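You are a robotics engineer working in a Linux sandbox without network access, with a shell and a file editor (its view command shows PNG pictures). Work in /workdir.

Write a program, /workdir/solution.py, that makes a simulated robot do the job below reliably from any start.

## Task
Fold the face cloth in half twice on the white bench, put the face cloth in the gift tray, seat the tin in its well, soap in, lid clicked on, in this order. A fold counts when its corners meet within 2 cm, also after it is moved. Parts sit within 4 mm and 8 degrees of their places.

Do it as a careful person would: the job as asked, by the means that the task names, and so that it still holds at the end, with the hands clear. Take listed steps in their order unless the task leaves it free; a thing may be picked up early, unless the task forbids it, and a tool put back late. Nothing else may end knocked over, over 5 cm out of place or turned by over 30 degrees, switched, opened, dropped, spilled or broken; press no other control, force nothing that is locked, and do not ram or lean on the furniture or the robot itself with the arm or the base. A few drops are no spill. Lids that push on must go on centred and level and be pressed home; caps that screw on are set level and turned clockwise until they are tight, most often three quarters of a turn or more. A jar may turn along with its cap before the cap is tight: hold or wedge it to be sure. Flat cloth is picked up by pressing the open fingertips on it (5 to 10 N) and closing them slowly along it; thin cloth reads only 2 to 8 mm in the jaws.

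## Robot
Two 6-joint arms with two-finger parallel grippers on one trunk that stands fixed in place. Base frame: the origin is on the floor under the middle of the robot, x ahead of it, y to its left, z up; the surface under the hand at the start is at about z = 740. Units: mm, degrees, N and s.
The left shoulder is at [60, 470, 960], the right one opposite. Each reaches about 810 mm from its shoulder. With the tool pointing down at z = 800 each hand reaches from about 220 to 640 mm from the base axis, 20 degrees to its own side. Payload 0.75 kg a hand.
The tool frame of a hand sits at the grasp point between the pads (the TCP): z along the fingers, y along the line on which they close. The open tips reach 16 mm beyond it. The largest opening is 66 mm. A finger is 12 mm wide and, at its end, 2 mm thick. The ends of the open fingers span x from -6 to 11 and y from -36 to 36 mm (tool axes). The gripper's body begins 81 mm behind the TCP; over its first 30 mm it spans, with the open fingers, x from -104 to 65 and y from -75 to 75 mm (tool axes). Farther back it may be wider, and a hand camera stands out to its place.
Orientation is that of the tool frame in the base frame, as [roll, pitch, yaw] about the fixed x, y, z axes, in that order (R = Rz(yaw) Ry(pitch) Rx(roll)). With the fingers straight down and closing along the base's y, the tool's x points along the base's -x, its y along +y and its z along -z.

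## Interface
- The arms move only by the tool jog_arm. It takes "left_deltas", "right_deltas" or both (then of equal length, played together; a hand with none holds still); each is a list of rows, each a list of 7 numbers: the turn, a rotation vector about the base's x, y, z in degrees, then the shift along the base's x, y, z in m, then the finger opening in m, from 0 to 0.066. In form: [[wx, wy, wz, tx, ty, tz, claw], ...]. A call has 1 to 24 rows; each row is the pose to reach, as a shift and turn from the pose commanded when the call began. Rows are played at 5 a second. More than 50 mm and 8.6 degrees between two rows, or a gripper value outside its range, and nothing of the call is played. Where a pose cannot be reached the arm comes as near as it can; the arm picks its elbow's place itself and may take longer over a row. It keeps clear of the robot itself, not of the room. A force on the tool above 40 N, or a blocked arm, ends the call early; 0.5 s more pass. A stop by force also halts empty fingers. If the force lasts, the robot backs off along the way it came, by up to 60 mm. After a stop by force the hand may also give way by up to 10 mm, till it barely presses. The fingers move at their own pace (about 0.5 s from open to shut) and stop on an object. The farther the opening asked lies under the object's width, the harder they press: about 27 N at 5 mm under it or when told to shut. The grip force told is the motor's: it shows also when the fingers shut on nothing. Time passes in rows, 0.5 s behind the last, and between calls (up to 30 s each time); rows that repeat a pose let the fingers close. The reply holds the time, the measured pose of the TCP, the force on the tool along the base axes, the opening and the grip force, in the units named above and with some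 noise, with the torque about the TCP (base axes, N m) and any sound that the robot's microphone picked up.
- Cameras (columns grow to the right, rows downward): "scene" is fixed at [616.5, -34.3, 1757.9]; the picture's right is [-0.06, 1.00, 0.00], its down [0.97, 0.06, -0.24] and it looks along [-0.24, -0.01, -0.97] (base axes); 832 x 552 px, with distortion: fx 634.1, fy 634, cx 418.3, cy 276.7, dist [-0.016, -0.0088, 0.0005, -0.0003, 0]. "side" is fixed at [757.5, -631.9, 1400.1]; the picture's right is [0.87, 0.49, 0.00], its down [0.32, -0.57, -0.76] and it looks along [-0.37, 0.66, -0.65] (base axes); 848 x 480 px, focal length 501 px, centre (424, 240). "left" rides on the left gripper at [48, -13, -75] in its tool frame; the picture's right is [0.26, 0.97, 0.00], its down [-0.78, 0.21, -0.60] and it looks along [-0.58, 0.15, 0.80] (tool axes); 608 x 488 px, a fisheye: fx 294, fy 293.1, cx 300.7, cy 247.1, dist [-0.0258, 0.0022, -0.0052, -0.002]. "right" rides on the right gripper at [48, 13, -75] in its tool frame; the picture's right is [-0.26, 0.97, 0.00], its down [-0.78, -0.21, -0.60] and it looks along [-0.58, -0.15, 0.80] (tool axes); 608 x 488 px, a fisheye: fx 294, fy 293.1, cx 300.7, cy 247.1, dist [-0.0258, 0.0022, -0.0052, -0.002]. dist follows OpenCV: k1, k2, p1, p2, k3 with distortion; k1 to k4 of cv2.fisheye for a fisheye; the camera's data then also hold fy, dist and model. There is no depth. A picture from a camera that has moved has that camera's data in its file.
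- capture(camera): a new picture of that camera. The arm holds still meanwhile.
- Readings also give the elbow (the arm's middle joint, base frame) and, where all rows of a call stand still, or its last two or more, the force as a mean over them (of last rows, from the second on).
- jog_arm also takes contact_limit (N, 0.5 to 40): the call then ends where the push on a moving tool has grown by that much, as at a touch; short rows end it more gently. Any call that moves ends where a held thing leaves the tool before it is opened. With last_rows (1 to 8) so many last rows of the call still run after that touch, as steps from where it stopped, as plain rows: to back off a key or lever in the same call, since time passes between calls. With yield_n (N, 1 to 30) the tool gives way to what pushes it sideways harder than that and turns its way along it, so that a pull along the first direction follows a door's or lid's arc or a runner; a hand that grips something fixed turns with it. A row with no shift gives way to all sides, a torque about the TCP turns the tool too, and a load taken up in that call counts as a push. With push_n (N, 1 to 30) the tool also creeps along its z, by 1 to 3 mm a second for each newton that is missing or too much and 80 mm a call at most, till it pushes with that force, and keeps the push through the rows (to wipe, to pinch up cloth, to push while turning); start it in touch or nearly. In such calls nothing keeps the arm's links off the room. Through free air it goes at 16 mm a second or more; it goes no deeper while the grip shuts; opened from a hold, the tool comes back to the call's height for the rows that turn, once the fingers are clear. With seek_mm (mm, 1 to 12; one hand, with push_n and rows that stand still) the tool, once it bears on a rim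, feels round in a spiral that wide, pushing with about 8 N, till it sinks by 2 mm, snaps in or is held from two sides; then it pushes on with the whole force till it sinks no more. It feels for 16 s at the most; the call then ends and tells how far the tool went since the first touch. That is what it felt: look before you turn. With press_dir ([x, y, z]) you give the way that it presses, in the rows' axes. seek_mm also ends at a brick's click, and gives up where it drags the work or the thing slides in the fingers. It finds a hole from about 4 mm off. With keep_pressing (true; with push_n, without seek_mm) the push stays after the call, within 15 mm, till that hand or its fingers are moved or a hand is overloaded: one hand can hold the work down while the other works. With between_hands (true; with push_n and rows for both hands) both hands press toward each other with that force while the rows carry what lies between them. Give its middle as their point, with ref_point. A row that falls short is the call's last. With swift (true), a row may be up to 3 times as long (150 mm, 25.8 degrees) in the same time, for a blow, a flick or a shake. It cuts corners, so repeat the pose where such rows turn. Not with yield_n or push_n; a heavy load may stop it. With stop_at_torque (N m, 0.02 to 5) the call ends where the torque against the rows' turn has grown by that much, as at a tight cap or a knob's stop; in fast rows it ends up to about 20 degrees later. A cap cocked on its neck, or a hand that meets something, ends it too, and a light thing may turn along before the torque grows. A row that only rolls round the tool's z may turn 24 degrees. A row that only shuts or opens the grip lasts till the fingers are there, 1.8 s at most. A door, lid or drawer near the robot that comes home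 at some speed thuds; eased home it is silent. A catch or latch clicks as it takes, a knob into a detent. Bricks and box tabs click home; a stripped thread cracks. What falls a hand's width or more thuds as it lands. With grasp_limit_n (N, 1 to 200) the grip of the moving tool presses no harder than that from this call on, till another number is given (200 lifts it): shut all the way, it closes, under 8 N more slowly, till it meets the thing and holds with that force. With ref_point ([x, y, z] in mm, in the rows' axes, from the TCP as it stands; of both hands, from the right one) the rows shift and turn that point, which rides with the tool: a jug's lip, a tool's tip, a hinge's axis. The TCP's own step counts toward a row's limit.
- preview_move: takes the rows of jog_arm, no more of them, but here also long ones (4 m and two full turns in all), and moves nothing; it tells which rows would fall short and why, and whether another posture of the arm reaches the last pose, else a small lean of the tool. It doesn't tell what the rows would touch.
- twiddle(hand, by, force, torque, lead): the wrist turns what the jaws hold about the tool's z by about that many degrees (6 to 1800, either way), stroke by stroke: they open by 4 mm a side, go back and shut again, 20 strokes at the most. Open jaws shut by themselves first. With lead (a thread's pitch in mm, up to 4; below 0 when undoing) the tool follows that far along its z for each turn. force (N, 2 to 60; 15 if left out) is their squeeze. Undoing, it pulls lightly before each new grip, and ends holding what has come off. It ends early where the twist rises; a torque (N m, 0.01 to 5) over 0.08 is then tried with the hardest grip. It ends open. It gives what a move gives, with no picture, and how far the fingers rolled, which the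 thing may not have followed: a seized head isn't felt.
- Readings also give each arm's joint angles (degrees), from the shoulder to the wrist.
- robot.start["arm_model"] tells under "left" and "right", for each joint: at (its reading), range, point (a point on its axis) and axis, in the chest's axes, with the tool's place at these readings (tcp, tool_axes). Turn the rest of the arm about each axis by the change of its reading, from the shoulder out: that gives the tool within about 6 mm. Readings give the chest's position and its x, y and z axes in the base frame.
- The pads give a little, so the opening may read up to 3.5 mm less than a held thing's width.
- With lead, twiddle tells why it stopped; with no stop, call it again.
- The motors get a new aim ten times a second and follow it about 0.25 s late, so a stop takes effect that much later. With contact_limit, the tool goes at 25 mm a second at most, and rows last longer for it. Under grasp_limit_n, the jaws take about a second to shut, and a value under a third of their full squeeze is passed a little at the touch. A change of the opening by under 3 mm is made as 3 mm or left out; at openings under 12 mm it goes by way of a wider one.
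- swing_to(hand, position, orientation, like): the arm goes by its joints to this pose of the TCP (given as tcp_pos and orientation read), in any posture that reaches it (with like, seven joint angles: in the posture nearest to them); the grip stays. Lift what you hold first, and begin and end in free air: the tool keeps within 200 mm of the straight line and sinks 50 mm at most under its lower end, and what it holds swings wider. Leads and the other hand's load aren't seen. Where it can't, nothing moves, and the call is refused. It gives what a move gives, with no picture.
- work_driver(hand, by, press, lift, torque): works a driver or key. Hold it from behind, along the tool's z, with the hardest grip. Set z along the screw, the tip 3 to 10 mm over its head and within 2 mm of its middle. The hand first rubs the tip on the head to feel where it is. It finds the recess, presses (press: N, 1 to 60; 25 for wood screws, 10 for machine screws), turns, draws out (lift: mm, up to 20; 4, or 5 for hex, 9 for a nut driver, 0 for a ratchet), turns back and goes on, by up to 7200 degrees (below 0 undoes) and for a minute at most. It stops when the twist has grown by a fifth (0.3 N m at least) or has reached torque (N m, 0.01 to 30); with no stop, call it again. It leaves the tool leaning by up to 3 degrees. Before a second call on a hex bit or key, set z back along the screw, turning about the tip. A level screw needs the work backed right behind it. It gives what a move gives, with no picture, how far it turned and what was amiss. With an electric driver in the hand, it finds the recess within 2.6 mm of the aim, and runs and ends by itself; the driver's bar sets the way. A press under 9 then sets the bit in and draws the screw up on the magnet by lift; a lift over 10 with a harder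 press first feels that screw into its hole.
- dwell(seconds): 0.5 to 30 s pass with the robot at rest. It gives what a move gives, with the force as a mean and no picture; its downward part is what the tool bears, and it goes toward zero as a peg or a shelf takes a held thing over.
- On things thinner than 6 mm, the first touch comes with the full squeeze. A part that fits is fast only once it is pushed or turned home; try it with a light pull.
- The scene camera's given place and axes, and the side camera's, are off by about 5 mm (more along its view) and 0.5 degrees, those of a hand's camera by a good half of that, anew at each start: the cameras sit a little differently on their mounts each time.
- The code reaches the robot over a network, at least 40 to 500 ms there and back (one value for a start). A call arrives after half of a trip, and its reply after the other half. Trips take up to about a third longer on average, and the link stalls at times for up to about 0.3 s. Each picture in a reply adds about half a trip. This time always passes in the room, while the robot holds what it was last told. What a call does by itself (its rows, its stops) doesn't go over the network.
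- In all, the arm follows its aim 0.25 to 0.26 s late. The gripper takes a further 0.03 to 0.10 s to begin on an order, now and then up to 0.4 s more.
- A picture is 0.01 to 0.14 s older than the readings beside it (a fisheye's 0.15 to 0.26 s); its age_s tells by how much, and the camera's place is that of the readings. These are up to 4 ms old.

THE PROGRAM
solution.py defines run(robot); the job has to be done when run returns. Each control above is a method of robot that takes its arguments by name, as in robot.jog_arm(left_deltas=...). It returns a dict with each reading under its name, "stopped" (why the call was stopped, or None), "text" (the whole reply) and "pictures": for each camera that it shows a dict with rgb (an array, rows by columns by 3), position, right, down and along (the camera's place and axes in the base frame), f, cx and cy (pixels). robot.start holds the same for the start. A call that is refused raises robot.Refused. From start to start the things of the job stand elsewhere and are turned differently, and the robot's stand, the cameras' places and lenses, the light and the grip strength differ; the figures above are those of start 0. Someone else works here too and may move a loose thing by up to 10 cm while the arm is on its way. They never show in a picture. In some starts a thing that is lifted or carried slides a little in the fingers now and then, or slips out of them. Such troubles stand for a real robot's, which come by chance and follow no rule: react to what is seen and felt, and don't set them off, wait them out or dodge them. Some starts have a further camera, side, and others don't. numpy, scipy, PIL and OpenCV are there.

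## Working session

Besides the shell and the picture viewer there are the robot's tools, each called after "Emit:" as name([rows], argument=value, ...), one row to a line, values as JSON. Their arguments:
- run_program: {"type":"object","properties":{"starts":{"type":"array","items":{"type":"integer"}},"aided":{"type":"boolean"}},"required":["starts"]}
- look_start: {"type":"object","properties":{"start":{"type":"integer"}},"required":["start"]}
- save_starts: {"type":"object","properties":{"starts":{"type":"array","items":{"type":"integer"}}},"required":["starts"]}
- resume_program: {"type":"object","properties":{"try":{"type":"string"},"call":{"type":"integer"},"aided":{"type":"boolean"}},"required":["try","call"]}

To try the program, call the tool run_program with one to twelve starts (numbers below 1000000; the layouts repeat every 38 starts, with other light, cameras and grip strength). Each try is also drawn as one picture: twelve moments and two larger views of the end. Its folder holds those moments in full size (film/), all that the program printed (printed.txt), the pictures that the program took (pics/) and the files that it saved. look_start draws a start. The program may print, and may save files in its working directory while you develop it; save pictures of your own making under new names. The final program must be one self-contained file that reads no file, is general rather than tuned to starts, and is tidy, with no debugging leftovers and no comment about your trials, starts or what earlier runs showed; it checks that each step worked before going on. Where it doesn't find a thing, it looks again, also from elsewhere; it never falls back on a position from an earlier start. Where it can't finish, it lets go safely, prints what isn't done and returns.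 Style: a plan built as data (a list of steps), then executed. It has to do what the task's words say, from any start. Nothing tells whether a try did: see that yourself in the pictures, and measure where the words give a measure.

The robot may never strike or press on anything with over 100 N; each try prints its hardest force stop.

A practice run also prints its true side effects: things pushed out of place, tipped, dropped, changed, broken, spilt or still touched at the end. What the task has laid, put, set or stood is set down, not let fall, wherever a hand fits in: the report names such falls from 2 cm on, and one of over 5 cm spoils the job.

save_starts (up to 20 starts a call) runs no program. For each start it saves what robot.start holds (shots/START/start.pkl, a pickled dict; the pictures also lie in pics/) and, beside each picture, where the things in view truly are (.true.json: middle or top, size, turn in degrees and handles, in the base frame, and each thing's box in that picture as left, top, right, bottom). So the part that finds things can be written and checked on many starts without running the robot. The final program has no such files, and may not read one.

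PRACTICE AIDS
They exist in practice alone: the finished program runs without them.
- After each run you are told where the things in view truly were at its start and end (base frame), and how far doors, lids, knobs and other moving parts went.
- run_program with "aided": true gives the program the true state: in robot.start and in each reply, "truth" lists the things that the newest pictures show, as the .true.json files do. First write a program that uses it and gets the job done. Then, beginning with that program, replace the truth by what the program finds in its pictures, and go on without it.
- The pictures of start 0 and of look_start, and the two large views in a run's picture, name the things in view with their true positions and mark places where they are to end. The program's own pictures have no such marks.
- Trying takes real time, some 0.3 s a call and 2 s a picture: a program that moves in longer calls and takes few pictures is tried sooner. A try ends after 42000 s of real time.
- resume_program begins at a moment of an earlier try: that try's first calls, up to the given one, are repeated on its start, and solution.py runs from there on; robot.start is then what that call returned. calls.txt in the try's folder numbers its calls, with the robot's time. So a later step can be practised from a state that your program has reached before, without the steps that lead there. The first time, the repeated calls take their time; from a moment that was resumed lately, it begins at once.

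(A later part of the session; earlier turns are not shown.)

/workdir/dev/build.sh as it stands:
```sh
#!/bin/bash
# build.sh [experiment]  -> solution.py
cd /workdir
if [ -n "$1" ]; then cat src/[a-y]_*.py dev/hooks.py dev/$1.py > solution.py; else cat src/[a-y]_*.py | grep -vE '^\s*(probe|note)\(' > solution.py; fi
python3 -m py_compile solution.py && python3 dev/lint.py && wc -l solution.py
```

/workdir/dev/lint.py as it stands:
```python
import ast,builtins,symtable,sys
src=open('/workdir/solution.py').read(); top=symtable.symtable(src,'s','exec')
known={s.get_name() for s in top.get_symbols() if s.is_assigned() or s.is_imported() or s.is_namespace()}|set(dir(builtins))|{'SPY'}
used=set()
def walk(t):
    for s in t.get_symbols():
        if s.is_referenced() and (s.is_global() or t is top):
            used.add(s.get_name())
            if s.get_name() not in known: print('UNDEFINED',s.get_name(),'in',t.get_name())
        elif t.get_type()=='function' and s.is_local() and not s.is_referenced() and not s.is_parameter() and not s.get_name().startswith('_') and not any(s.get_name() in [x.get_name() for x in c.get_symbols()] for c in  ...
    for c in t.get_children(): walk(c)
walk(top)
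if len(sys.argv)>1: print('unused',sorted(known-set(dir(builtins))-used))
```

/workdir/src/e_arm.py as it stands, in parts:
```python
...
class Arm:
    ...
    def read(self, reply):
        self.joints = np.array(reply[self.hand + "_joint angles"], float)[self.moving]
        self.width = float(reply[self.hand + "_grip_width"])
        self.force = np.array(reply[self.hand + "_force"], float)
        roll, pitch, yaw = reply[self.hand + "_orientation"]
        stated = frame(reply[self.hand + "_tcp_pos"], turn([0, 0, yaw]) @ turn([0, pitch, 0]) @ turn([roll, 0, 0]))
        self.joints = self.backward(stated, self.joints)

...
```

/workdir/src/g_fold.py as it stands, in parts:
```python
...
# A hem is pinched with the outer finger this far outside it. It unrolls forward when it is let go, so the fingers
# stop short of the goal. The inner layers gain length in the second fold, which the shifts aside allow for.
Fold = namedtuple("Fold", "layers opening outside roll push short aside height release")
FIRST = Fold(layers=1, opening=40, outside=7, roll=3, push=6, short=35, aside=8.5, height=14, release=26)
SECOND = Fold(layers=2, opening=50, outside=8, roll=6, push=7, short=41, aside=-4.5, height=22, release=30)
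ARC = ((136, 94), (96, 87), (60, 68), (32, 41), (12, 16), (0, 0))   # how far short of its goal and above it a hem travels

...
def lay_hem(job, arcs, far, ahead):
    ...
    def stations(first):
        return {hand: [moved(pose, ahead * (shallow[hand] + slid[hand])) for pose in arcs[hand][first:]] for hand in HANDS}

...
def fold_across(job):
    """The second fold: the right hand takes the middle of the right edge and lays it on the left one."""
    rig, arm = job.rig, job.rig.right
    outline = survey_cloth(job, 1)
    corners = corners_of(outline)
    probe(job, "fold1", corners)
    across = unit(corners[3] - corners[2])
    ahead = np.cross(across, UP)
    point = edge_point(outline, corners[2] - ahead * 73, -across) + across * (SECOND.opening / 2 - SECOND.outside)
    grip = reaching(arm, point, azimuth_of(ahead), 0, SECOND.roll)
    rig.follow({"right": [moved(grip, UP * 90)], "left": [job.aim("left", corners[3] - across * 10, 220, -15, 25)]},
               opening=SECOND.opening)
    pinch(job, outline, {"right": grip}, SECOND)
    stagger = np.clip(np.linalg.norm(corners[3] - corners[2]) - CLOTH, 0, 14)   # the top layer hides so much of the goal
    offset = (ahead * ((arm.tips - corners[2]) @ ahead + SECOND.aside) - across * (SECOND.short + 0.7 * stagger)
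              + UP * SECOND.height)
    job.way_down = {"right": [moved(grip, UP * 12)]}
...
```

```bash
cd /workdir; cat dev/t97.py; cat dev/t70.py; cat dev/hooks.py; cat dev/x19.py dev/x23.py
```

```text
# Monte Carlo: fold scatter (runs in argv[1]) + carry deltas (runs in argv[2]); best biases
from ld import *
load(globals())
from scipy.optimize import minimize
I=lambda a:' '.join('%5.1f'%x for x in np.ravel(a))
def get(r):
    A=[];B=[]
    for run in sorted(glob.glob('runs/%s_*'%r)):
        try: pr=pickle.load(open(run+'/log.pkl','rb'))['extra']['probe']
        except Exception: continue
        g={}
        for p in pr: g.setdefault(p[0],p)
        if 'carried' not in g: continue
        for L,t in((A,'fold2'),(B,'carried')):
            c=place(inverse(g[t][5]@frame(rotation=turn(UP*45))),g[t][2]); L.append((c-c[3])[:3,:2].ravel())
    return np.array(A),np.array(B)
F=[get(r)[0] for r in sys.argv[1].split(',')]; Dl=np.vstack([np.subtract(*get(r)[::-1]) for r in sys.argv[2].split(',')])
mean=F[-1].mean(0) if len(sys.argv)<4 else np.vstack(F[-int(sys.argv[3]):]).mean(0); C=np.cov(np.vstack([f-f.mean(0) for f in F]).T)
for f in F: print('folds',I(f.mean(0)))
print('sd   ',I(np.sqrt(np.diag(C)))); print('delta',I(Dl.mean(0)),'sd',I(Dl.std(0)))
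rs=np.random.RandomState(0); A=rs.multivariate_normal(mean,C,20000); Dn=rs.multivariate_normal(Dl.mean(0),np.cov(Dl.T),20000)
def sp(X,p):
    X=np.c_[X,np.zeros((len(X),2))].reshape(-1,4,2).copy(); X[:,0]+=[p[0],p[1]]; X[:,1]+=[-p[0]+p[3],p[2]+p[4]]; X[:,2]+=p[3:5]; return np.linalg.norm(X[:,:,None]-X[:,None],axis=3).max((1,2))
sg=lambda s:1/(1+np.exp(-(s-20)))
rep=lambda p:'after>20 %.1f%%  before>20 %.1f%%'%(100*np.mean(sp(A+Dn,p)>20),100*np.mean(sp(A,p)>20))
print('now',rep(np.zeros(5)))
for w in(0.3,1):
    p=minimize(lambda p:np.mean(sg(sp(A+Dn,p)))+w*np.mean(sg(sp(A,p))),np.zeros(5),method='Powell').x
    print('w',w,'hem x, c0 y, c1 y, top x, top y',I(p),rep(p))
if len(sys.argv)>4:
    A0,D0=A.copy(),Dn.copy()
    def best(name):
        p=minimize(lambda p:np.mean(sg(sp(A+Dn,p)))+.7*np.mean(sg(sp(A,p))),np.zeros(5),method='Powell').x
        print('%-28s'%name,I(p),rep(p),'either %.1f%%'%(100*np.mean((sp(A,p)>20)|(sp(A+Dn,p)>20))))
    best('as is')
    Dn=D0.mean(0)+(D0-D0.mean(0))*.6; best('carry noise x0.6')
    Dn=D0-D0.mean(0)*.4; best('carry mean x0.6'); Dn=D0
    t=(A0[:,4:6]-mean[4:6])*.35; A=A0-np.c_[t*0,t,t]; best('fold2 noise x0.65')
    A=A0+[4,0,4,0,0,0]; best('hem slack 8')
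from ld import *
load(globals())
I=lambda a:' '.join('%3d'%round(x) for x in np.ravel(a))
rows=[];X=[]
for rn in sys.argv[1].split(','):
  for run in sorted(glob.glob('runs/%s_*'%rn),key=lambda r:int(r.split('start')[1])):
    d=pickle.load(open(run+'/log.pkl','rb')); pr=d['extra'].get('probe',[]); g={}
    for p in pr: g.setdefault(p[0],p)
    if 'fold2' not in g: continue
    K=g['fold2'][5]; Ki=inverse(K); c=place(Ki,g['fold2'][2]); f1=place(Ki,g['fold1'][2]); l2=g['lift2']; dn=g['down2']; cd=place(Ki,dn[2]); tip=place(Ki,dn[3]['right'])
    l=place(Ki,l2[2]); lt=place(Ki,l2[3]['right'])
    naim=sum(p[0]=='aim2' for p in pr); aim=[p for p in pr if p[0]=='aim2'][-1]
    r=(c-c[2])[[3,0,1],:2]; X.append(r.ravel())
    rows.append((round(r[0,0]),rn,run.split('start')[1].rjust(3),I(r),'f1 c0-c3',I((f1[0]-f1[3])[:2]),'c1-c2',I((f1[1]-f1[2])[:2]),'w2 %.1f'%dn[4]['right'],'tip-c3',I(tip-cd[3]),'est-c3',I((place(Ki,aim[5][0])-cd[3])[:2]),'c2-tip',I(cd[2]-tip),'c2end-tip',I((c[2]-tip)[:2]),'z',I(c[[1,2],2]),naim))
for r in sorted(rows): print(*r[1:])
X=np.array(X); print(X.mean(0).round(1),X.std(0).round(1)); np.save('/tmp/folds.npy',X)


# ---- dev hooks
import pickle, builtins, sys, traceback, time as _time
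np.set_printoptions(precision=1, suppress=True, linewidth=200)
_OUT = open('out.txt', 'w')
def note(*a): builtins.print(*a, file=_OUT, flush=True)
class Spy:
    def __init__(s, robot):
        s.robot, s.start, s.Refused, s.log, s.truth, s.time = robot, robot.start, robot.Refused, [], {}, 0
        s.take(robot.start)
    def take(s, r):
        tr = r.get('truth')
        if isinstance(tr, dict): tr = tr['things']
        for t in tr or []:
            if 'centre' in t or t['name'] == 'white bench': s.truth[t['name']] = t
        s.time = r.get('time', s.time)
    def __getattr__(s, name):
        def call(**k):
            r = getattr(s.robot, name)(**k); s.take(r)
            s.log.append((name, k, r))
            if name == 'capture': note(len(s.log), 'capture', k['camera'])
            else:
                hs = [h for h in HANDS if h + '_deltas' in k]
                note(len(s.log), name, 't', r.get('time'), {a: b for a, b in k.items() if 'deltas' not in a} or '',
                     *['%s n%d %s F%s w%s' % (h[0], len(k[h + '_deltas']), np.array(r[h + '_tcp_pos']), np.array(r[h + '_force']), r[h + '_grip_width']) for h in hs], r['stopped'] or '')
            return r
        return call
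LAYOUTS={(528, -172): 0, (504, -229): 1, (535, -55): 2, (547, -192): 3, (502, -126): 4, (569, -114): 5, (519, -187): 6, (561, -174): 7, (515, -216): 8, (456, -69): 9, (541, -204): 10, (516, -167): 11, (496, -126): 12, (450, -85): 13, (570, -78): 14, (480, -226): 15, (510, -221): 16, (486, -248): 17, (524, -122): 18, (516, -221): 19, (559, -143): 20, (504, -21): 21, (517, -96): 22, (467, -146): 23, (525, -134): 24, (550, -177): 25, (521, -64): 26, (471, -132): 27, (498, -128): 28, (501, -223): 29, (464, -2): 30, (434, -138): 31, (486, -108): 32, (501, -93): 33, (495, -196): 34, (539, -171): 35, (533, -148): 36, (532, -252): 37}
def layout():
    c=[t for t in (SPY.start['truth']['things'] if isinstance(SPY.start['truth'],dict) else SPY.start['truth']) if t['name']=='face cloth'][0]['centre']
    return LAYOUTS[min(LAYOUTS,key=lambda k:abs(k[0]-c[0])+abs(k[1]-c[1]))]
def run(robot):
    global SPY
    SPY = Spy(robot); job = Job(SPY); SPY.job = job; SPY.extra = {}
    try: experiment(job)
    except Exception: builtins.print(traceback.format_exc().split('\n')[-2][-200:]); note(traceback.format_exc())
    finally:
        for e in SPY.log:
            for p in e[2].get('pictures', {}).values(): p.pop('rgb', None)
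        cal = {h: (a.offsets, a.shift, a.mount) for h, a in job.rig.arms.items()}
        st = {**SPY.start, "pictures": {c: {k: v for k, v in p.items() if k != "rgb"} for c, p in SPY.start["pictures"].items()}}
        pickle.dump(dict(start=st, log=SPY.log, cal=cal, fixed=job.rig.fixed, tray=job.tray, extra=SPY.extra), open('log.pkl', 'wb'))
def prepare(job):
    calibrate_left(job); t=SPY.truth['gift tray']; SPY.W=job.tray@inverse(frame(level(t['centre'],740),turn(UP*t['yaw']))); SPY.W=frame(job.tray[:3,3]-level(t['centre'],740))
    calibrate_right(job); tcorners(); note('cal',job.rig.right.offsets,job.rig.right.shift,SPY.W[:3,3])
ORDER=[]
def tcorners():
    c=np.array(SPY.truth['face cloth']['own_corners'],float)
    if not ORDER:
        a=np.degrees(np.arctan2(*(c-c.mean(0))[:,[1,0]].T)); ORDER.extend(int(np.argmin(np.abs(wrapped(a-t)))) for t in (135,-135,-45,45))
    return place(SPY.W,c[ORDER])
def I(a): return ' '.join('%d'%round(x) for x in np.ravel(a))
NAMES={'tin':'soap tin','soap':'round soap','lid':'soap tin lid'}
LOOKS={}; P={}
def probe(job,tag,data=None):
    job=SPY.job; rig=job.rig
    if tag in('spot','hover','gripped','held','well','opened','seated'):
        arm=rig.left; SPY.extra.setdefault('parts',[]).append((tag,len(SPY.log),arm.pose,arm.width,[tuple(d) if isinstance(d,Fit) else d for d in data],dict(SPY.truth)))
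        if tag=='well' or NAMES[data[0]] not in SPY.truth: return
        t=SPY.truth['gift tray']; T=SPY.W@frame(level(t['centre'],740),turn(UP*t['yaw']))
        name,f=data[:2]; t=SPY.truth[NAMES[name]]; h={'tin':28,'soap':24,'lid':13}[name]; c=place(SPY.W,t['centre'])
        note('##',tag,name,'true',c,'tilt',t['tilt'],'in tray',place(inverse(T),c+UP*h/2),'tips-top',arm.tips-c-UP*h/2,
             *(['fit-true',place(f.pose,(0,0,-h/2))-c,'tilt %.1f sup %.2f seen %.2f'%(tilt_of(f.pose),f.support,f.seen)] if f else ['nofit'])); return
    for c in LOOKS.get(tag,[]): rig.look(c)
    c=tcorners(); tips={h:a.tips for h,a in rig.arms.items()}
    SPY.extra.setdefault('probe',[]).append((tag,len(SPY.log),c,tips,{h:a.width for h,a in rig.arms.items()},data,SPY.truth['face cloth']['top_z'],dict(P),{h:a.pose for h,a in rig.arms.items()}))
    note('##',tag,c.round().tolist())
    if tag in('fold2','carried','end'): print(tag[0]+'%d'%np.linalg.norm(c[:,None,:2]-c[:,:2],axis=2).max(),end=' ')
def experiment(job):
    prepare(job)
    left=carry_out(job,PLAN[2:7])
    if not left and layout()%4==0:
        try: lay_aside(job,LID,fetch(job,LID))
        except Trouble as e: print(e)
        job.let_go_safely(); print('aside',SPY.truth['soap tin lid']['centre'])
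    left=left or carry_out(job,PLAN[7:])
    if left: print('FAILED',left[0].name)
    job.let_go_safely(); probe(job,'end')
LOOKS.update(pinch3=['left'],down3=['left'],open3=['left'],carried=['left'],down2=['left'])
def experiment(job):
    prepare(job)
    left=carry_out(job,PLAN[2:5])
    if left: print('FAILED',left[0].name)
```

```bash
cd /workdir; python3 dev/t97.py 046,047,048 048 2 2>&1 | tail -12; python3 dev/t70.py 046,047,048 | cut -c1-190
```

```text
folds  -5.0   2.0  -4.2  -3.6   6.9  -2.4
folds  -5.0   0.5  -5.2  -5.3   4.4  -3.7
folds  -5.8   1.4  -7.5  -5.6   3.1  -4.8
sd      3.3   2.6   3.7   4.4   5.3   5.1
delta  -5.3   6.0  -3.2   8.6  -5.4  14.9 sd   2.7   3.4   2.9   3.8   3.6   3.6
now after>20 18.0%  before>20 1.7%
w 0.3 hem x, c0 y, c1 y, top x, top y   1.4  -4.9   4.8   1.5  -6.6 after>20 6.7%  before>20 6.0%
w 1 hem x, c0 y, c1 y, top x, top y   0.9  -4.2   4.1   0.9  -4.6 after>20 8.6%  before>20 3.0%
046 2053 -10  -7 -13 -10  -5 -13 f1 c0-c3  -4  -5 c1-c2  -3  -6 w2 6.3 tip-c3  88 -24  17 est-c3   2  -1 c2-tip -29  61  34 c2end-tip -78  31 z  15  22 2
046 2069 -10   5 -17   6 -13  -3 f1 c0-c3  -6   1 c1-c2 -13   4 w2 6.3 tip-c3  82 -26  17 est-c3  -3   0 c2-tip -24  56  18 c2end-tip -71  21 z  14  25 2
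046 2089 -10   1 -16  -4  -8  -8 f1 c0-c3  -6  -7 c1-c2 -10  -6 w2 6.0 tip-c3  87 -27  15 est-c3  -3  -5 c2-tip -18  62  29 c2end-tip -77  26 z  15  23 2
047 2127 -10  -4 -13  -6  -6 -11 f1 c0-c3  -4  -6 c1-c2  -6  -8 w2 6.5 tip-c3  85 -26  16 est-c3  -1   0 c2-tip -34  61  27 c2end-tip -75  30 z  15  22 2
046 2059  -9  -2 -14  -7  -7 -10 f1 c0-c3  -5  -9 c1-c2  -7  -7 w2 6.3 tip-c3  90 -27  17 est-c3  -2  -5 c2-tip -25  71  21 c2end-tip -81  29 z  15  22 2
046 2073  -9   7 -12   1  -9  -9 f1 c0-c3  -2  -7 c1-c2  -5  -2 w2 6.0 tip-c3  83 -24  16 est-c3   0   0 c2-tip -33  60   7 c2end-tip -74  17 z  14  23 2
046 2081  -9  -5 -10  -9  -7 -10 f1 c0-c3  -1  -4 c1-c2  -3  -5 w2 6.0 tip-c3  85 -21  16 est-c3   0   2 c2-tip -35  54  34 c2end-tip -76  26 z  14  22 2
048 2145  -9  -4 -13  -4  -8  -6 f1 c0-c3  -4  -1 c1-c2  -4  -3 w2 6.8 tip-c3  81 -22  18 est-c3  -1   0 c2-tip -28  51  36 c2end-tip -72  26 z  15  23 2
047 2125  -8   1 -14  -1  -6  -7 f1 c0-c3  -5  -3 c1-c2  -4  -4 w2 6.5 tip-c3  80 -24  16 est-c3  -4  -2 c2-tip -16  50  39 c2end-tip -70  24 z  15  21 2
048 2129  -8  -4 -12  -4  -8 -11 f1 c0-c3  -4  -1 c1-c2  -4  -3 w2 5.9 tip-c3  86 -25  15 est-c3   1   2 c2-tip -25  64  33 c2end-tip -78  29 z  15  22 2
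048 2130  -8   8 -14   0  -7  -6 f1 c0-c3  -6  -7 c1-c2 -13  -1 w2 6.7 tip-c3  85 -23  16 est-c3  -2  -3 c2-tip -20  61  24 c2end-tip -77  16 z  14  24 2
048 2146  -8   3 -13   0  -8  -8 f1 c0-c3  -3  -4 c1-c2  -9  -4 w2 6.7 tip-c3  82 -27  19 est-c3  -2  -3 c2-tip -29  62  11 c2end-tip -73  22 z  14  24 2
048 2163  -8   1 -12  -3  -4 -11 f1 c0-c3  -5  -5 c1-c2  -6 -11 w2 5.7 tip-c3  83 -26  18 est-c3  -3  -6 c2-tip -44  52  28 c2end-tip -75  25 z  15  22 2
047 2090  -7  -7 -10  -7  -8  -7 f1 c0-c3  -2  -1 c1-c2  -4  -3 w2 6.3 tip-c3  81 -18  16 est-c3  -2   4 c2-tip -32  55  34 c2end-tip -74  26 z  15  22 2
047 2098  -7  -5  -8  -6  -7 -11 f1 c0-c3  -4  -3 c1-c2  -7  -7 w2 6.0 tip-c3  87 -23  15 est-c3   0   2 c2-tip -47  49  35 c2end-tip -80  28 z  14  22 2
047 2110  -7   0 -14  -7  -9  -5 f1 c0-c3  -9  -8 c1-c2 -11  -3 w2 5.9 tip-c3  83 -16  16 est-c3  -2   4 c2-tip -19  57   8 c2end-tip -75  16 z  15  25 2
047 2092  -6   1  -9  -5  -6  -7 f1 c0-c3  -3  -9 c1-c2  -8  -6 w2 6.5 tip-c3  88 -29  16 est-c3   0  -1 c2-tip -13  50  44 c2end-tip -82  29 z  15  21 2
047 2107  -6  -2  -9  -4  -1 -10 f1 c0-c3  -2  -5 c1-c2  -2 -11 w2 6.6 tip-c3  85 -29  17 est-c3   2  -4 c2-tip -25  55  42 c2end-tip -77  32 z  15  21 2
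047 2108  -6   7  -9   1  -3  -7 f1 c0-c3  -3  -7 c1-c2  -8  -7 w2 5.9 tip-c3  84 -29  17 est-c3  -2  -5 c2-tip -39  53  32 c2end-tip -78  22 z  14  21 2
048 2157  -6  -7 -11  -7  -8 -10 f1 c0-c3  -5   0 c1-c2  -4  -3 w2 6.1 tip-c3  83 -18  17 est-c3  -3   6 c2-tip -28  53  34 c2end-tip -78  24 z  15  22 2
047 2111  -5   6 -12  -2  -6  -1 f1 c0-c3  -7 -11 c1-c2 -13  -3 w2 6.5 tip-c3  83 -22  17 est-c3  -4  -4 c2-tip -32  61   6 c2end-tip -79  16 z  15  24 2
048 2128  -5 -10  -8  -9  -7 -15 f1 c0-c3  -2   1 c1-c2   0  -5 w2 6.4 tip-c3  83 -20  18 est-c3  -1   4 c2-tip -39  59  30 c2end-tip -76  30 z  14  22 2
048 2165  -5   8 -14   4 -13  -4 f1 c0-c3  -9  -5 c1-c2 -14  -4 w2 5.9 tip-c3  83 -21  16 est-c3  -6  -1 c2-tip -21  58  18 c2end-tip -78  13 z  13  26 2
046 2052  -4 -10 -10  -6  -9 -12 f1 c0-c3  -7   2 c1-c2  -3  -1 w2 6.0 tip-c3  82 -19  16 est-c3  -5   7 c2-tip -36  57  34 c2end-tip -78  29 z  14  22 2
046 2054  -4   3 -11  -4  -3  -5 f1 c0-c3  -7  -7 c1-c2  -8  -6 w2 5.9 tip-c3  87 -16  17 est-c3  -2  -2 c2-tip -27  64  22 c2end-tip -83  14 z  15  22 2
046 2060  -4 -26 -10 -17  -7 -15 f1 c0-c3  -7   9 c1-c2   0  -4 w2 6.2 tip-c3  79 -10  18 est-c3  -6  10 c2-tip -34  56  36 c2end-tip -75  36 z  15  21 2
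046 2072  -4  -4 -12 -10  -9  -5 f1 c0-c3  -9 -10 c1-c2 -15  -6 w2 6.0 tip-c3  87 -14  16 est-c3  -4   3 c2-tip -38  56  28 c2end-tip -83  18 z  15  23 2
046 2087  -4  -6  -9  -5  -5  -9 f1 c0-c3  -6   0 c1-c2  -5  -3 w2 6.0 tip-c3  80 -20  19 est-c3  -3   0 c2-tip -31  52  34 c2end-tip -75  24 z  15  22 2
047 2097  -4  -3  -9  -3  -7 -11 f1 c0-c3  -5  -1 c1-c2  -4  -3 w2 5.5 tip-c3  82 -22  18 est-c3  -2   3 c2-tip -21  54  37 c2end-tip -77  25 z  14  22 2
047 2119  -4   1  -7  -5  -2  -7 f1 c0-c3  -2  -6 c1-c2  -6  -8 w2 6.7 tip-c3  83 -20  17 est-c3  -1   0 c2-tip -32  52  33 c2end-tip -76  21 z  15  22 2
048 2135  -4   3  -7   3  -8 -10 f1 c0-c3  -5  -3 c1-c2  -5  -3 w2 6.1 tip-c3  83 -30  16 est-c3  -2   1 c2-tip -29  60  35 c2end-tip -80  28 z  13  22 2
048 2148  -4  -1 -10  -5  -5 -11 f1 c0-c3  -5  -5 c1-c2  -6  -4 w2 6.5 tip-c3  85 -15  17 est-c3  -1   6 c2-tip -23  57  29 c2end-tip -81  17 z  15  22 2
046 2070  -1   6  -7   0  -2  -5 f1 c0-c3  -8  -9 c1-c2 -11  -8 w2 5.8 tip-c3  85 -18  18 est-c3  -5  -5 c2-tip -26  53  33 c2end-tip -84  11 z  14  22 2
048 2136  -1   3  -9  -4  -4  -3 f1 c0-c3  -5 -10 c1-c2 -13  -8 w2 6.6 tip-c3  83 -19  18 est-c3  -5  -4 c2-tip -21  63   6 c2end-tip -81  16 z  14  23 2
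048 2149   0  14  -5   6  -4  -3 f1 c0-c3  -5 -10 c1-c2 -10  -5 w2 6.2 tip-c3  85 -25  19 est-c3  -3  -4 c2-tip -24  60  23 c2end-tip -84  11 z  14  22 2
047 2091   1  -2  -1   0  -6 -11 f1 c0-c3  -1   1 c1-c2  -2  -5 w2 6.2 tip-c3  82 -25  17 est-c3   1   3 c2-tip -50  52  32 c2end-tip -83  27 z  13  21 2
[ -6.   -0.8 -10.6  -3.6  -6.5  -8.3] [2.8 7.  3.1 4.7 2.6 3.4]
```

```bash
cd /workdir; python3 - <<'E'
p='src/g_fold.py'; s=open(p).read()
s=s.replace("""# stop short of the goal. The inner layers gain length in the second fold, which the shifts aside allow for.
""","""# stop short of the goal. The inner layers gain length in the second fold, and the upper ones creep forward when the
# cloth is carried, which the shifts aside and the skew allow for.
""")
s=s.replace("short=35, aside=8.5,","short=35, aside=7.5,").replace("short=41, aside=-4.5,","short=42, aside=-4.5,")
s=s.replace("""ARC = ((136""","""SKEW = {"left": -4.0, "right": 4.0}                                  # how much farther each hand takes the first hem
ARC = ((136""")
s=s.replace("ahead * (shallow[hand] + slid[hand])","ahead * (SKEW[hand] + shallow[hand] + slid[hand])")
s=s.replace("corners[2] - ahead * 73","corners[2] - ahead * 76")
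open(p,'w').write(s)
E
dev/build.sh && timeout 550 python3 dev/m11.py 2>&1 | tail -15; dev/build.sh x19
```

```text
1687 solution.py
0:425,22  1:425,-42 [(62, 'left', 0, 1, -38, 13, [491.0, 254.0, 769.0])] 2:425,50  3:425,22  4:426,50  5:474,50  6:430,6  7:436,-18  8:436,14 [(62, 'left', 0, 1, -37, 12, [529.0, 270.0, 780.0])] 9:425,50  10:432,6  11:426,10  12:425,50  13:425,50  14:474,86  15:425,50 [(62, 'left', 0, 1, -38, 13, [523.0, 291.0, 776.0])] 16:426,22  17:425,-38 [(62, 'left', 0, 1, -38, 13, [494.0, 254.0, 770.0])] 18:488,50  19:426,-2  20:425,34 [(62, 'left', 0, 1, -39, 13, [514.0, 273.0, 780.0])] 21:425,50  22:434,50  23:430,14  24:428,30  25:425,6  26:425,50  27:425,10  28:436,50  29:428,-6  30:425,50  31:425,50  32:436,50  33:425,50  34:425,10  35:478,34  36:434,14  37:440,-58  1802 solution.py
```

Emit:
run_program(starts=[2166,2167,2168,2169,2170,2171,2172,2173,2174,2175,2176,2177], aided=true)

```text
start 2166: the program ran to its end; ended at 368 s after 229 calls; force stops 0; side effects: none; picture: runs/049_start2166/film.png
truly, at the start (base frame, mm): face cloth middle [528.0, -172.0, 743.0], its own corners [[333.0, -66.0, 743.0], [420.0, -355.0, 743.0], [713.0, -274.0, 743.0], [626.0, 15.0, 743.0]], 100% lying open; white bench top [680.0, 190.0, 740.0], turned -90.0 degrees; gift tray top [572.0, 248.0, 745.0], turned -95.0 degrees; gift tray middle [569.0, 210.0, 754.0], turned -95.0 degrees; soap tin middle [330.0, 313.0, 760.0], turned -129.0 degrees; round soap middle [366.0, 205.0, 758.0], turned 90.0 degrees; soap tin lid middle [318.0, 130.0, 752.0], turned -172.0 degrees; tin board middle [366.0, 205.0, 743.0], turned -90.0 degrees; folded yellow t-shirt middle [503.0, 556.0, 775.0], turned -89.0 degrees; folded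 yellow t-shirt middle [520.0, 561.0, 755.0], turned -91.0 degrees; shirt board middle [510.0, 560.0, 743.0], turned -90.0 degrees
truly, at the end (base frame, mm): face cloth middle [574.0, 241.0, 760.0], its own corners [[522.0, 329.0, 753.0], [522.0, 323.0, 759.0], [533.0, 323.0, 768.0], [527.0, 320.0, 748.0]], 26% lying open; white bench top [680.0, 190.0, 740.0], turned -90.0 degrees; gift tray top [572.0, 248.0, 745.0], turned -95.0 degrees; gift tray middle [569.0, 210.0, 754.0], turned -95.0 degrees; soap tin middle [558.0, 99.0, 759.0], turned -54.0 degrees; round soap middle [556.0, 99.0, 760.0], turned 155.0 degrees; soap tin lid middle [432.0, -87.0, 746.0], turned -93.0 degrees; folded yellow t-shirt middle [503.0, 556.0, 775.0], turned -89.0 degrees; folded yellow t-shirt middle [520.0, 561.0, 755.0], turned -91.0 degrees; shirt board middle [510.0, 560.0, 743.0], turned -90.0 degrees; tin board middle [366.0, 205.0, 743.0], turned -90.0 degrees
f13 c12 aside [371.0, -37.0, 746.0]
set the lid on the tin: the lid has moved
set the lid on the tin: not achieved in this attempt
set the lid on the tin: the lid was not found
set the lid on the tin: not achieved in this attempt
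set the lid on the tin: the lid was not found
set the lid on the tin: not achieved in this attempt
set the lid on the tin: the lid was not found
set the lid on the tin: not achieved in this attempt
set the lid on the tin: the lid was not found
set the lid on the tin: not achieved in this attempt
set the lid on the tin: the lid was not found
set the lid on the tin: not achieved in this attempt
FAILED set the lid on the tin
e12

start 2167: the program ran to its end; ended at 304 s after 161 calls; force stops 0; side effects: none; picture: runs/049_start2167/film.png
truly, at the start (base frame, mm): face cloth middle [504.0, -229.0, 743.0], its own corners [[309.0, -124.0, 743.0], [396.0, -413.0, 743.0], [689.0, -330.0, 743.0], [601.0, -41.0, 743.0]], 100% lying open; white bench top [630.0, 140.0, 740.0], turned -90.0 degrees; gift tray top [532.0, 207.0, 745.0], turned -90.0 degrees; gift tray middle [532.0, 169.0, 754.0], turned -90.0 degrees; soap tin middle [289.0, 269.0, 760.0], turned 101.0 degrees; round soap middle [316.0, 155.0, 758.0], turned 90.0 degrees; soap tin lid middle [293.0, 33.0, 752.0], turned 10.0 degrees; tin board middle [316.0, 155.0, 743.0], turned -90.0 degrees
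truly, at the end (base frame, mm): face cloth middle [540.0, 197.0, 762.0], its own corners [[471.0, 267.0, 749.0], [477.0, 267.0, 755.0], [490.0, 273.0, 763.0], [484.0, 249.0, 750.0]], 25% lying open; white bench top [630.0, 140.0, 740.0], turned -90.0 degrees; gift tray top [532.0, 207.0, 745.0], turned -90.0 degrees; gift tray middle [532.0, 170.0, 754.0], turned -90.0 degrees; soap tin middle [531.0, 58.0, 759.0], turned 41.0 degrees; round soap middle [531.0, 57.0, 760.0], turned 59.0 degrees; soap tin lid middle [531.0, 58.0, 770.0], turned 34.0 degrees; folded yellow t-shirt middle [454.0, 506.0, 775.0], turned -89.0 degrees; folded yellow t-shirt middle [471.0, 511.0, 755.0], turned -91.0 degrees; shirt board middle [460.0, 510.0, 743.0], turned -90.0 degrees; tin board middle [316.0, 155.0, 743.0], turned -90.0 degrees
f18 c24 e24

start 2168: the program ran to its end; ended at 312 s after 172 calls; force stops 0; side effects: none; picture: runs/049_start2168/film.png
truly, at the start (base frame, mm): face cloth middle [535.0, -55.0, 743.0], its own corners [[354.0, 73.0, 743.0], [406.0, -224.0, 743.0], [706.0, -178.0, 743.0], [654.0, 119.0, 743.0]], 100% lying open; white bench top [680.0, 290.0, 740.0], turned -90.0 degrees; gift tray top [560.0, 337.0, 745.0], turned -95.0 degrees; gift tray middle [557.0, 300.0, 754.0], turned -95.0 degrees; soap tin middle [366.0, 395.0, 760.0], turned 90.0 degrees; round soap middle [366.0, 305.0, 758.0], turned 90.0 degrees; soap tin lid middle [340.0, 192.0, 752.0], turned 126.0 degrees; tin board middle [366.0, 305.0, 743.0], turned -90.0 degrees; folded yellow t-shirt middle [503.0, 656.0, 775.0], turned -89.0 degrees; folded yellow t-shirt middle [520.0, 661.0, 755.0], turned -91.0 degrees; shirt board middle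 [510.0, 660.0, 743.0], turned -90.0 degrees
truly, at the end (base frame, mm): face cloth middle [566.0, 330.0, 763.0], its own corners [[506.0, 404.0, 754.0], [507.0, 402.0, 767.0], [520.0, 403.0, 778.0], [514.0, 395.0, 748.0]], 25% lying open; white bench top [680.0, 290.0, 740.0], turned -90.0 degrees; gift tray top [560.0, 336.0, 745.0], turned -95.0 degrees; gift tray middle [556.0, 299.0, 754.0], turned -95.0 degrees; soap tin middle [544.0, 187.0, 759.0], turned 153.0 degrees; round soap middle [544.0, 185.0, 760.0], turned 32.0 degrees; soap tin lid middle [544.0, 187.0, 770.0], turned -158.0 degrees; tin board middle [366.0, 305.0, 743.0], turned -90.0 degrees; folded yellow t-shirt middle [503.0, 656.0, 775.0], turned -89.0 degrees; folded yellow t-shirt middle [520.0, 661.0, 755.0], turned -91.0 degrees; shirt board middle [510.0, 660.0, 743.0], turned -90.0 degrees
f13 c14 e14

start 2169: the program ran to its end; ended at 375 s after 177 calls; force stops 0; side effects: none; picture: runs/049_start2169/film.png
truly, at the start (base frame, mm): face cloth middle [547.0, -192.0, 743.0], its own corners [[358.0, -77.0, 743.0], [430.0, -370.0, 743.0], [726.0, -303.0, 743.0], [654.0, -10.0, 743.0]], 100% lying open; white bench top [680.0, 190.0, 740.0], turned -90.0 degrees; gift tray top [585.0, 233.0, 745.0], turned -105.0 degrees; gift tray middle [576.0, 197.0, 754.0], turned -105.0 degrees; soap tin middle [311.0, 336.0, 758.0], turned 29.0 degrees; round soap middle [366.0, 205.0, 758.0], turned 90.0 degrees; soap tin lid middle [332.0, 109.0, 752.0], turned -157.0 degrees; tin board middle [366.0, 205.0, 743.0], turned -90.0 degrees; folded yellow t-shirt middle [504.0, 556.0, 775.0], turned -89.0 degrees; folded yellow t-shirt middle [521.0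, 561.0, 755.0], turned -91.0 degrees; shirt board middle [510.0, 560.0, 743.0], turned -90.0 degrees
truly, at the end (base frame, mm): face cloth middle [596.0, 228.0, 763.0], its own corners [[544.0, 309.0, 751.0], [547.0, 309.0, 765.0], [561.0, 308.0, 774.0], [553.0, 298.0, 748.0]], 25% lying open; white bench top [680.0, 190.0, 740.0], turned -90.0 degrees; gift tray top [585.0, 233.0, 745.0], turned -105.0 degrees; gift tray middle [575.0, 197.0, 754.0], turned -105.0 degrees; soap tin middle [546.0, 89.0, 759.0], turned 121.0 degrees; round soap middle [545.0, 89.0, 760.0], turned 152.0 degrees; soap tin lid middle [546.0, 89.0, 770.0], turned -103.0 degrees; folded yellow t-shirt middle [504.0, 556.0, 775.0], turned -89.0 degrees; folded yellow t-shirt middle [521.0, 561.0, 755.0], turned -91.0 degrees; shirt board middle [510.0, 560.0, 743.0], turned -90.0 degrees; tin board middle [365.0, 205.0, 743.0], turned -90.0 degrees
f15 c17 e17

start 2170: the program ran to its end; ended at 518 s after 258 calls; force stops 0; side effects: none; picture: runs/049_start2170/film.png
truly, at the start (base frame, mm): face cloth middle [502.0, -126.0, 743.0], its own corners [[343.0, 29.0, 743.0], [348.0, -273.0, 743.0], [651.0, -275.0, 743.0], [647.0, 27.0, 743.0]], 100% lying open; white bench top [680.0, 290.0, 740.0], turned -90.0 degrees; gift tray top [565.0, 348.0, 745.0], turned -90.0 degrees; gift tray middle [564.0, 311.0, 754.0], turned -90.0 degrees; soap tin middle [352.0, 421.0, 760.0], turned 68.0 degrees; round soap middle [366.0, 305.0, 758.0], turned 90.0 degrees; soap tin lid middle [331.0, 190.0, 752.0], turned 15.0 degrees; tin board middle [366.0, 305.0, 743.0], turned -90.0 degrees; folded yellow t-shirt middle [504.0, 656.0, 775.0], turned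 -89.0 degrees
truly, at the end (base frame, mm): face cloth middle [568.0, 341.0, 761.0], its own corners [[501.0, 415.0, 752.0], [502.0, 410.0, 762.0], [515.0, 418.0, 769.0], [509.0, 409.0, 748.0]], 25% lying open; white bench top [680.0, 290.0, 740.0], turned -90.0 degrees; gift tray top [564.0, 348.0, 745.0], turned -90.0 degrees; gift tray middle [564.0, 311.0, 754.0], turned -90.0 degrees; soap tin middle [563.0, 199.0, 759.0], turned 2.0 degrees; round soap middle [564.0, 198.0, 760.0], turned 148.0 degrees; soap tin lid middle [432.0, -60.0, 746.0], turned 78.0 degrees; tin board middle [366.0, 305.0, 743.0], turned -90.0 degrees; folded yellow t-shirt middle [504.0, 656.0, 775.0], turned -89.0 degrees; folded yellow t-shirt middle [521.0, 661.0, 755.0], turned -91.0 degrees; shirt board middle [510.0, 660.0, 743.0], turned -90.0 degrees
f14 c15 seat the tin in its well: move stopped: stopped in row 5 (left hand): the held thing left the tool; the commanded pose is now the measured one
seat the tin in its well: not achieved in this attempt
aside [371.0, -16.0, 746.0]
set the lid on the tin: the lid has moved
set the lid on the tin: not achieved in this attempt
set the lid on the tin: the lid was not found
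set the lid on the tin: not achieved in this attempt
set the lid on the tin: the lid was not found
set the lid on the tin: not achieved in this attempt
set the lid on the tin: the lid was not found
set the lid on the tin: not achieved in this attempt
set the lid on the tin: the lid was not found
set the lid on the tin: not achieved in this attempt
set the lid on the tin: the lid was not found
set the lid on the tin: not achieved in this attempt
FAILED set the lid on the tin
e15

start 2171: the program ran to its end; ended at 327 s after 180 calls; force stops 0; side effects: none; picture: runs/049_start2171/film.png
truly, at the start (base frame, mm): face cloth middle [569.0, -114.0, 743.0], its own corners [[411.0, 41.0, 743.0], [414.0, -261.0, 743.0], [718.0, -263.0, 743.0], [714.0, 39.0, 743.0]], 100% lying open; white bench top [730.0, 290.0, 740.0], turned -90.0 degrees; gift tray top [622.0, 327.0, 745.0], turned -88.0 degrees; gift tray middle [623.0, 289.0, 754.0], turned -88.0 degrees; soap tin middle [409.0, 383.0, 760.0], turned 87.0 degrees; round soap middle [404.0, 293.0, 758.0], turned 87.0 degrees; soap tin lid middle [399.0, 203.0, 752.0], turned 87.0 degrees; tin board middle [404.0, 293.0, 743.0], turned -93.0 degrees; folded yellow t-shirt middle [554.0, 656.0, 775.0], turned -89.0 degrees; folded yellow t-shirt middle [571.0, 661.0, 755.0], turned -91.0 degrees; shirt board middle [560.0, 660.0, 743.0], turned -90.0 degrees
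truly, at the end (base frame, mm): face cloth middle [627.0, 320.0, 760.0], its own corners [[561.0, 398.0, 753.0], [559.0, 391.0, 759.0], [571.0, 393.0, 769.0], [567.0, 393.0, 748.0]], 27% lying open; white bench top [730.0, 290.0, 740.0], turned -90.0 degrees; gift tray top [621.0, 328.0, 745.0], turned -89.0 degrees; gift tray middle [622.0, 290.0, 754.0], turned -89.0 degrees; soap tin middle [623.0, 179.0, 759.0], turned 138.0 degrees; round soap middle [622.0, 179.0, 760.0], turned 146.0 degrees; soap tin lid middle [623.0, 179.0, 770.0], turned 154.0 degrees; tin board middle [404.0, 293.0, 743.0], turned -93.0 degrees; folded yellow t-shirt middle [554.0, 656.0, 775.0], turned -89.0 degrees; folded yellow t-shirt middle [571.0, 661.0, 755.0], turned -91.0 degrees; shirt board middle [560.0, 660.0, 743.0], turned -90.0 degrees
f14 c12 e12

start 2172: the program ran to its end; ended at 279 s after 163 calls; force stops 0; side effects: none; picture: runs/049_start2172/film.png
truly, at the start (base frame, mm): face cloth middle [519.0, -187.0, 743.0], its own corners [[384.0, -11.0, 743.0], [345.0, -311.0, 743.0], [646.0, -355.0, 743.0], [684.0, -55.0, 743.0]], 100% lying open; white bench top [680.0, 190.0, 740.0], turned -90.0 degrees; gift tray top [579.0, 237.0, 745.0], turned -94.0 degrees; gift tray middle [576.0, 199.0, 754.0], turned -94.0 degrees; soap tin middle [333.0, 311.0, 760.0], turned 63.0 degrees; round soap middle [366.0, 205.0, 758.0], turned 90.0 degrees; soap tin lid middle [315.0, 105.0, 751.0], turned 104.0 degrees; tin board middle [366.0, 205.0, 743.0], turned -90.0 degrees; folded yellow t-shirt middle [503.0, 556.0, 775.0], turned -89.0 degrees; folded yellow t-shirt middle [520.0, 561.0, 755.0], turned -91.0 degrees
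truly, at the end (base frame, mm): face cloth middle [585.0, 227.0, 761.0], its own corners [[527.0, 309.0, 753.0], [525.0, 303.0, 761.0], [539.0, 305.0, 769.0], [530.0, 299.0, 748.0]], 26% lying open; white bench top [680.0, 190.0, 740.0], turned -90.0 degrees; gift tray top [578.0, 237.0, 745.0], turned -94.0 degrees; gift tray middle [576.0, 200.0, 754.0], turned -94.0 degrees; soap tin middle [567.0, 88.0, 759.0], turned 139.0 degrees; round soap middle [568.0, 90.0, 760.0], turned 155.0 degrees; soap tin lid middle [567.0, 88.0, 770.0], turned -158.0 degrees; folded yellow t-shirt middle [503.0, 556.0, 775.0], turned -89.0 degrees; folded yellow t-shirt middle [520.0, 561.0, 755.0], turned -91.0 degrees; shirt board middle [510.0, 560.0, 743.0], turned -90.0 degrees; tin board middle [366.0, 205.0, 743.0], turned -90.0 degrees
f14 c14 e14

start 2173: the program ran to its end; ended at 295 s after 166 calls; force stops 0; side effects: none; picture: runs/049_start2173/film.png
truly, at the start (base frame, mm): face cloth middle [561.0, -174.0, 743.0], its own corners [[403.0, -19.0, 743.0], [406.0, -321.0, 743.0], [710.0, -323.0, 743.0], [706.0, -21.0, 743.0]], 100% lying open; white bench top [680.0, 190.0, 740.0], turned -90.0 degrees; gift tray top [570.0, 228.0, 745.0], turned -99.0 degrees; gift tray middle [564.0, 191.0, 754.0], turned -99.0 degrees; soap tin middle [363.0, 273.0, 760.0], turned 89.0 degrees; round soap middle [361.0, 183.0, 758.0], turned 89.0 degrees; soap tin lid middle [316.0, 55.0, 750.0], turned -169.0 degrees; tin board middle [361.0, 183.0, 743.0], turned -91.0 degrees; folded yellow t-shirt middle [504.0, 556.0, 775.0], turned -89.0 degrees
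truly, at the end (base frame, mm): face cloth middle [573.0, 222.0, 760.0], its own corners [[525.0, 308.0, 751.0], [526.0, 305.0, 758.0], [539.0, 303.0, 768.0], [530.0, 297.0, 748.0]], 26% lying open; white bench top [680.0, 190.0, 740.0], turned -90.0 degrees; gift tray top [570.0, 228.0, 745.0], turned -99.0 degrees; gift tray middle [564.0, 191.0, 754.0], turned -99.0 degrees; soap tin middle [544.0, 81.0, 759.0], turned 18.0 degrees; round soap middle [543.0, 81.0, 760.0], turned 150.0 degrees; soap tin lid middle [544.0, 81.0, 770.0], turned -167.0 degrees; folded yellow t-shirt middle [504.0, 556.0, 775.0], turned -89.0 degrees; folded yellow t-shirt middle [521.0, 561.0, 755.0], turned -91.0 degrees; shirt board middle [510.0, 560.0, 743.0], turned -90.0 degrees; tin board middle [361.0, 184.0, 743.0], turned -91.0 degrees
f17 c14 e14

start 2174: the program ran to its end; ended at 315 s after 173 calls; force stops 0; side effects: none; picture: runs/049_start2174/film.png
truly, at the start (base frame, mm): face cloth middle [515.0, -216.0, 743.0], its own corners [[352.0, -65.0, 743.0], [365.0, -367.0, 743.0], [668.0, -361.0, 743.0], [656.0, -59.0, 743.0]], 100% lying open; white bench top [680.0, 190.0, 740.0], turned -90.0 degrees; gift tray top [564.0, 229.0, 745.0], turned -83.0 degrees; gift tray middle [569.0, 191.0, 754.0], turned -83.0 degrees; soap tin middle [286.0, 289.0, 756.0], turned -81.0 degrees; round soap middle [351.0, 195.0, 758.0], turned 90.0 degrees; soap tin lid middle [317.0, 109.0, 752.0], turned -119.0 degrees; tin board middle [351.0, 195.0, 743.0], turned -90.0 degrees
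truly, at the end (base frame, mm): face cloth middle [567.0, 224.0, 762.0], its own corners [[492.0, 286.0, 753.0], [499.0, 288.0, 762.0], [510.0, 295.0, 769.0], [501.0, 283.0, 748.0]], 25% lying open; white bench top [680.0, 190.0, 740.0], turned -90.0 degrees; gift tray top [564.0, 229.0, 745.0], turned -83.0 degrees; gift tray middle [568.0, 192.0, 754.0], turned -83.0 degrees; soap tin middle [581.0, 81.0, 759.0], turned 19.0 degrees; round soap middle [581.0, 81.0, 760.0], turned 156.0 degrees; soap tin lid middle [581.0, 81.0, 770.0], turned -38.0 degrees; folded yellow t-shirt middle [504.0, 556.0, 775.0], turned -89.0 degrees; folded yellow t-shirt middle [521.0, 561.0, 755.0], turned -91.0 degrees; shirt board middle [510.0, 560.0, 743.0], turned -90.0 degrees; tin board middle [352.0, 194.0, 743.0], turned -90.0 degrees
f14 c20 aside [369.0, -46.0, 746.0]
e20

start 2175: the program ran to its end; ended at 323 s after 173 calls; force stops 0; side effects: none; picture: runs/049_start2175/film.png
truly, at the start (base frame, mm): face cloth middle [456.0, -69.0, 743.0], its own corners [[299.0, 87.0, 743.0], [300.0, -215.0, 743.0], [604.0, -219.0, 743.0], [602.0, 83.0, 743.0]], 100% lying open; white bench top [630.0, 290.0, 740.0], turned -90.0 degrees; gift tray top [521.0, 356.0, 745.0], turned -91.0 degrees; gift tray middle [520.0, 318.0, 754.0], turned -91.0 degrees; soap tin middle [289.0, 445.0, 759.0], turned -29.0 degrees; round soap middle [316.0, 305.0, 758.0], turned 90.0 degrees; soap tin lid middle [274.0, 185.0, 751.0], turned -123.0 degrees; tin board middle [316.0, 305.0, 743.0], turned -90.0 degrees; folded yellow t-shirt middle [454.0, 656.0, 775.0], turned -89.0 degrees; folded yellow t-shirt middle [471.0, 661.0, 755.0], turned -91.0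 degrees; shirt board middle [460.0, 660.0, 743.0], turned -90.0 degrees
truly, at the end (base frame, mm): face cloth middle [522.0, 346.0, 760.0], its own corners [[466.0, 431.0, 750.0], [471.0, 428.0, 759.0], [482.0, 429.0, 767.0], [468.0, 417.0, 748.0]], 26% lying open; white bench top [630.0, 290.0, 740.0], turned -90.0 degrees; gift tray top [520.0, 356.0, 745.0], turned -91.0 degrees; gift tray middle [519.0, 318.0, 754.0], turned -91.0 degrees; soap tin middle [515.0, 206.0, 759.0], turned -14.0 degrees; round soap middle [516.0, 206.0, 760.0], turned 176.0 degrees; soap tin lid middle [515.0, 206.0, 770.0], turned -19.0 degrees; folded yellow t-shirt middle [454.0, 656.0, 775.0], turned -89.0 degrees; tin board middle [316.0, 305.0, 743.0], turned -90.0 degrees; folded yellow t-shirt middle [471.0, 661.0, 755.0], turned -91.0 degrees; shirt board middle [460.0, 660.0, 743.0], turned -90.0 degrees
f17 c19 e18

start 2176: the program ran to its end; ended at 326 s after 168 calls; force stops 0; side effects: none; picture: runs/049_start2176/film.png
truly, at the start (base frame, mm): face cloth middle [541.0, -204.0, 743.0], its own corners [[408.0, -27.0, 743.0], [366.0, -326.0, 743.0], [665.0, -374.0, 743.0], [707.0, -75.0, 743.0]], 100% lying open; white bench top [680.0, 190.0, 740.0], turned -90.0 degrees; gift tray top [573.0, 240.0, 745.0], turned -90.0 degrees; gift tray middle [573.0, 202.0, 754.0], turned -90.0 degrees; soap tin middle [324.0, 330.0, 760.0], turned 124.0 degrees; round soap middle [366.0, 205.0, 758.0], turned 90.0 degrees; soap tin lid middle [343.0, 114.0, 752.0], turned -164.0 degrees; tin board middle [366.0, 205.0, 743.0], turned -90.0 degrees; folded yellow t-shirt middle [504.0, 556.0, 775.0], turned -89.0 degrees; folded yellow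 t-shirt middle [521.0, 561.0, 755.0], turned -91.0 degrees; shirt board middle [510.0, 560.0, 743.0], turned -90.0 degrees
truly, at the end (base frame, mm): face cloth middle [583.0, 233.0, 762.0], its own corners [[515.0, 299.0, 752.0], [519.0, 302.0, 760.0], [533.0, 304.0, 769.0], [525.0, 282.0, 748.0]], 25% lying open; white bench top [680.0, 190.0, 740.0], turned -90.0 degrees; gift tray top [572.0, 240.0, 745.0], turned -91.0 degrees; gift tray middle [572.0, 203.0, 754.0], turned -91.0 degrees; soap tin middle [569.0, 91.0, 759.0], turned -160.0 degrees; round soap middle [570.0, 91.0, 760.0], turned 157.0 degrees; soap tin lid middle [569.0, 91.0, 770.0], turned -86.0 degrees; folded yellow t-shirt middle [504.0, 556.0, 775.0], turned -89.0 degrees; folded yellow t-shirt middle [521.0, 561.0, 755.0], turned -91.0 degrees; shirt board middle [510.0, 560.0, 743.0], turned -90.0 degrees; tin board middle [366.0, 205.0, 743.0], turned -90.0 degrees
f15 c23 e23

start 2177: the program ran to its end; ended at 299 s after 167 calls; force stops 0; side effects: none; picture: runs/049_start2177/film.png
truly, at the start (base frame, mm): face cloth middle [516.0, -167.0, 743.0], its own corners [[356.0, -14.0, 743.0], [363.0, -316.0, 743.0], [667.0, -314.0, 743.0], [659.0, -12.0, 743.0]], 100% lying open; white bench top [680.0, 190.0, 740.0], turned -90.0 degrees; gift tray top [556.0, 244.0, 745.0], turned -86.0 degrees; gift tray middle [558.0, 207.0, 754.0], turned -86.0 degrees; soap tin middle [325.0, 339.0, 760.0], turned -92.0 degrees; round soap middle [366.0, 205.0, 758.0], turned 90.0 degrees; soap tin lid middle [366.0, 115.0, 752.0], turned 90.0 degrees; tin board middle [366.0, 205.0, 743.0], turned -90.0 degrees; folded yellow t-shirt middle [504.0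, 556.0, 775.0], turned -89.0 degrees
truly, at the end (base frame, mm): face cloth middle [562.0, 236.0, 762.0], its own corners [[488.0, 302.0, 750.0], [491.0, 297.0, 760.0], [502.0, 302.0, 771.0], [499.0, 298.0, 748.0]], 26% lying open; white bench top [680.0, 190.0, 740.0], turned -90.0 degrees; gift tray top [555.0, 244.0, 745.0], turned -86.0 degrees; gift tray middle [558.0, 207.0, 754.0], turned -86.0 degrees; soap tin middle [565.0, 96.0, 759.0], turned -22.0 degrees; round soap middle [564.0, 96.0, 760.0], turned 154.0 degrees; soap tin lid middle [565.0, 96.0, 770.0], turned 143.0 degrees; folded yellow t-shirt middle [504.0, 556.0, 775.0], turned -89.0 degrees; folded yellow t-shirt middle [521.0, 561.0, 755.0], turned -91.0 degrees; shirt board middle [510.0, 560.0, 743.0], turned -90.0 degrees; tin board middle [366.0, 205.0, 743.0], turned -90.0 degrees
f16 c14 e14
```

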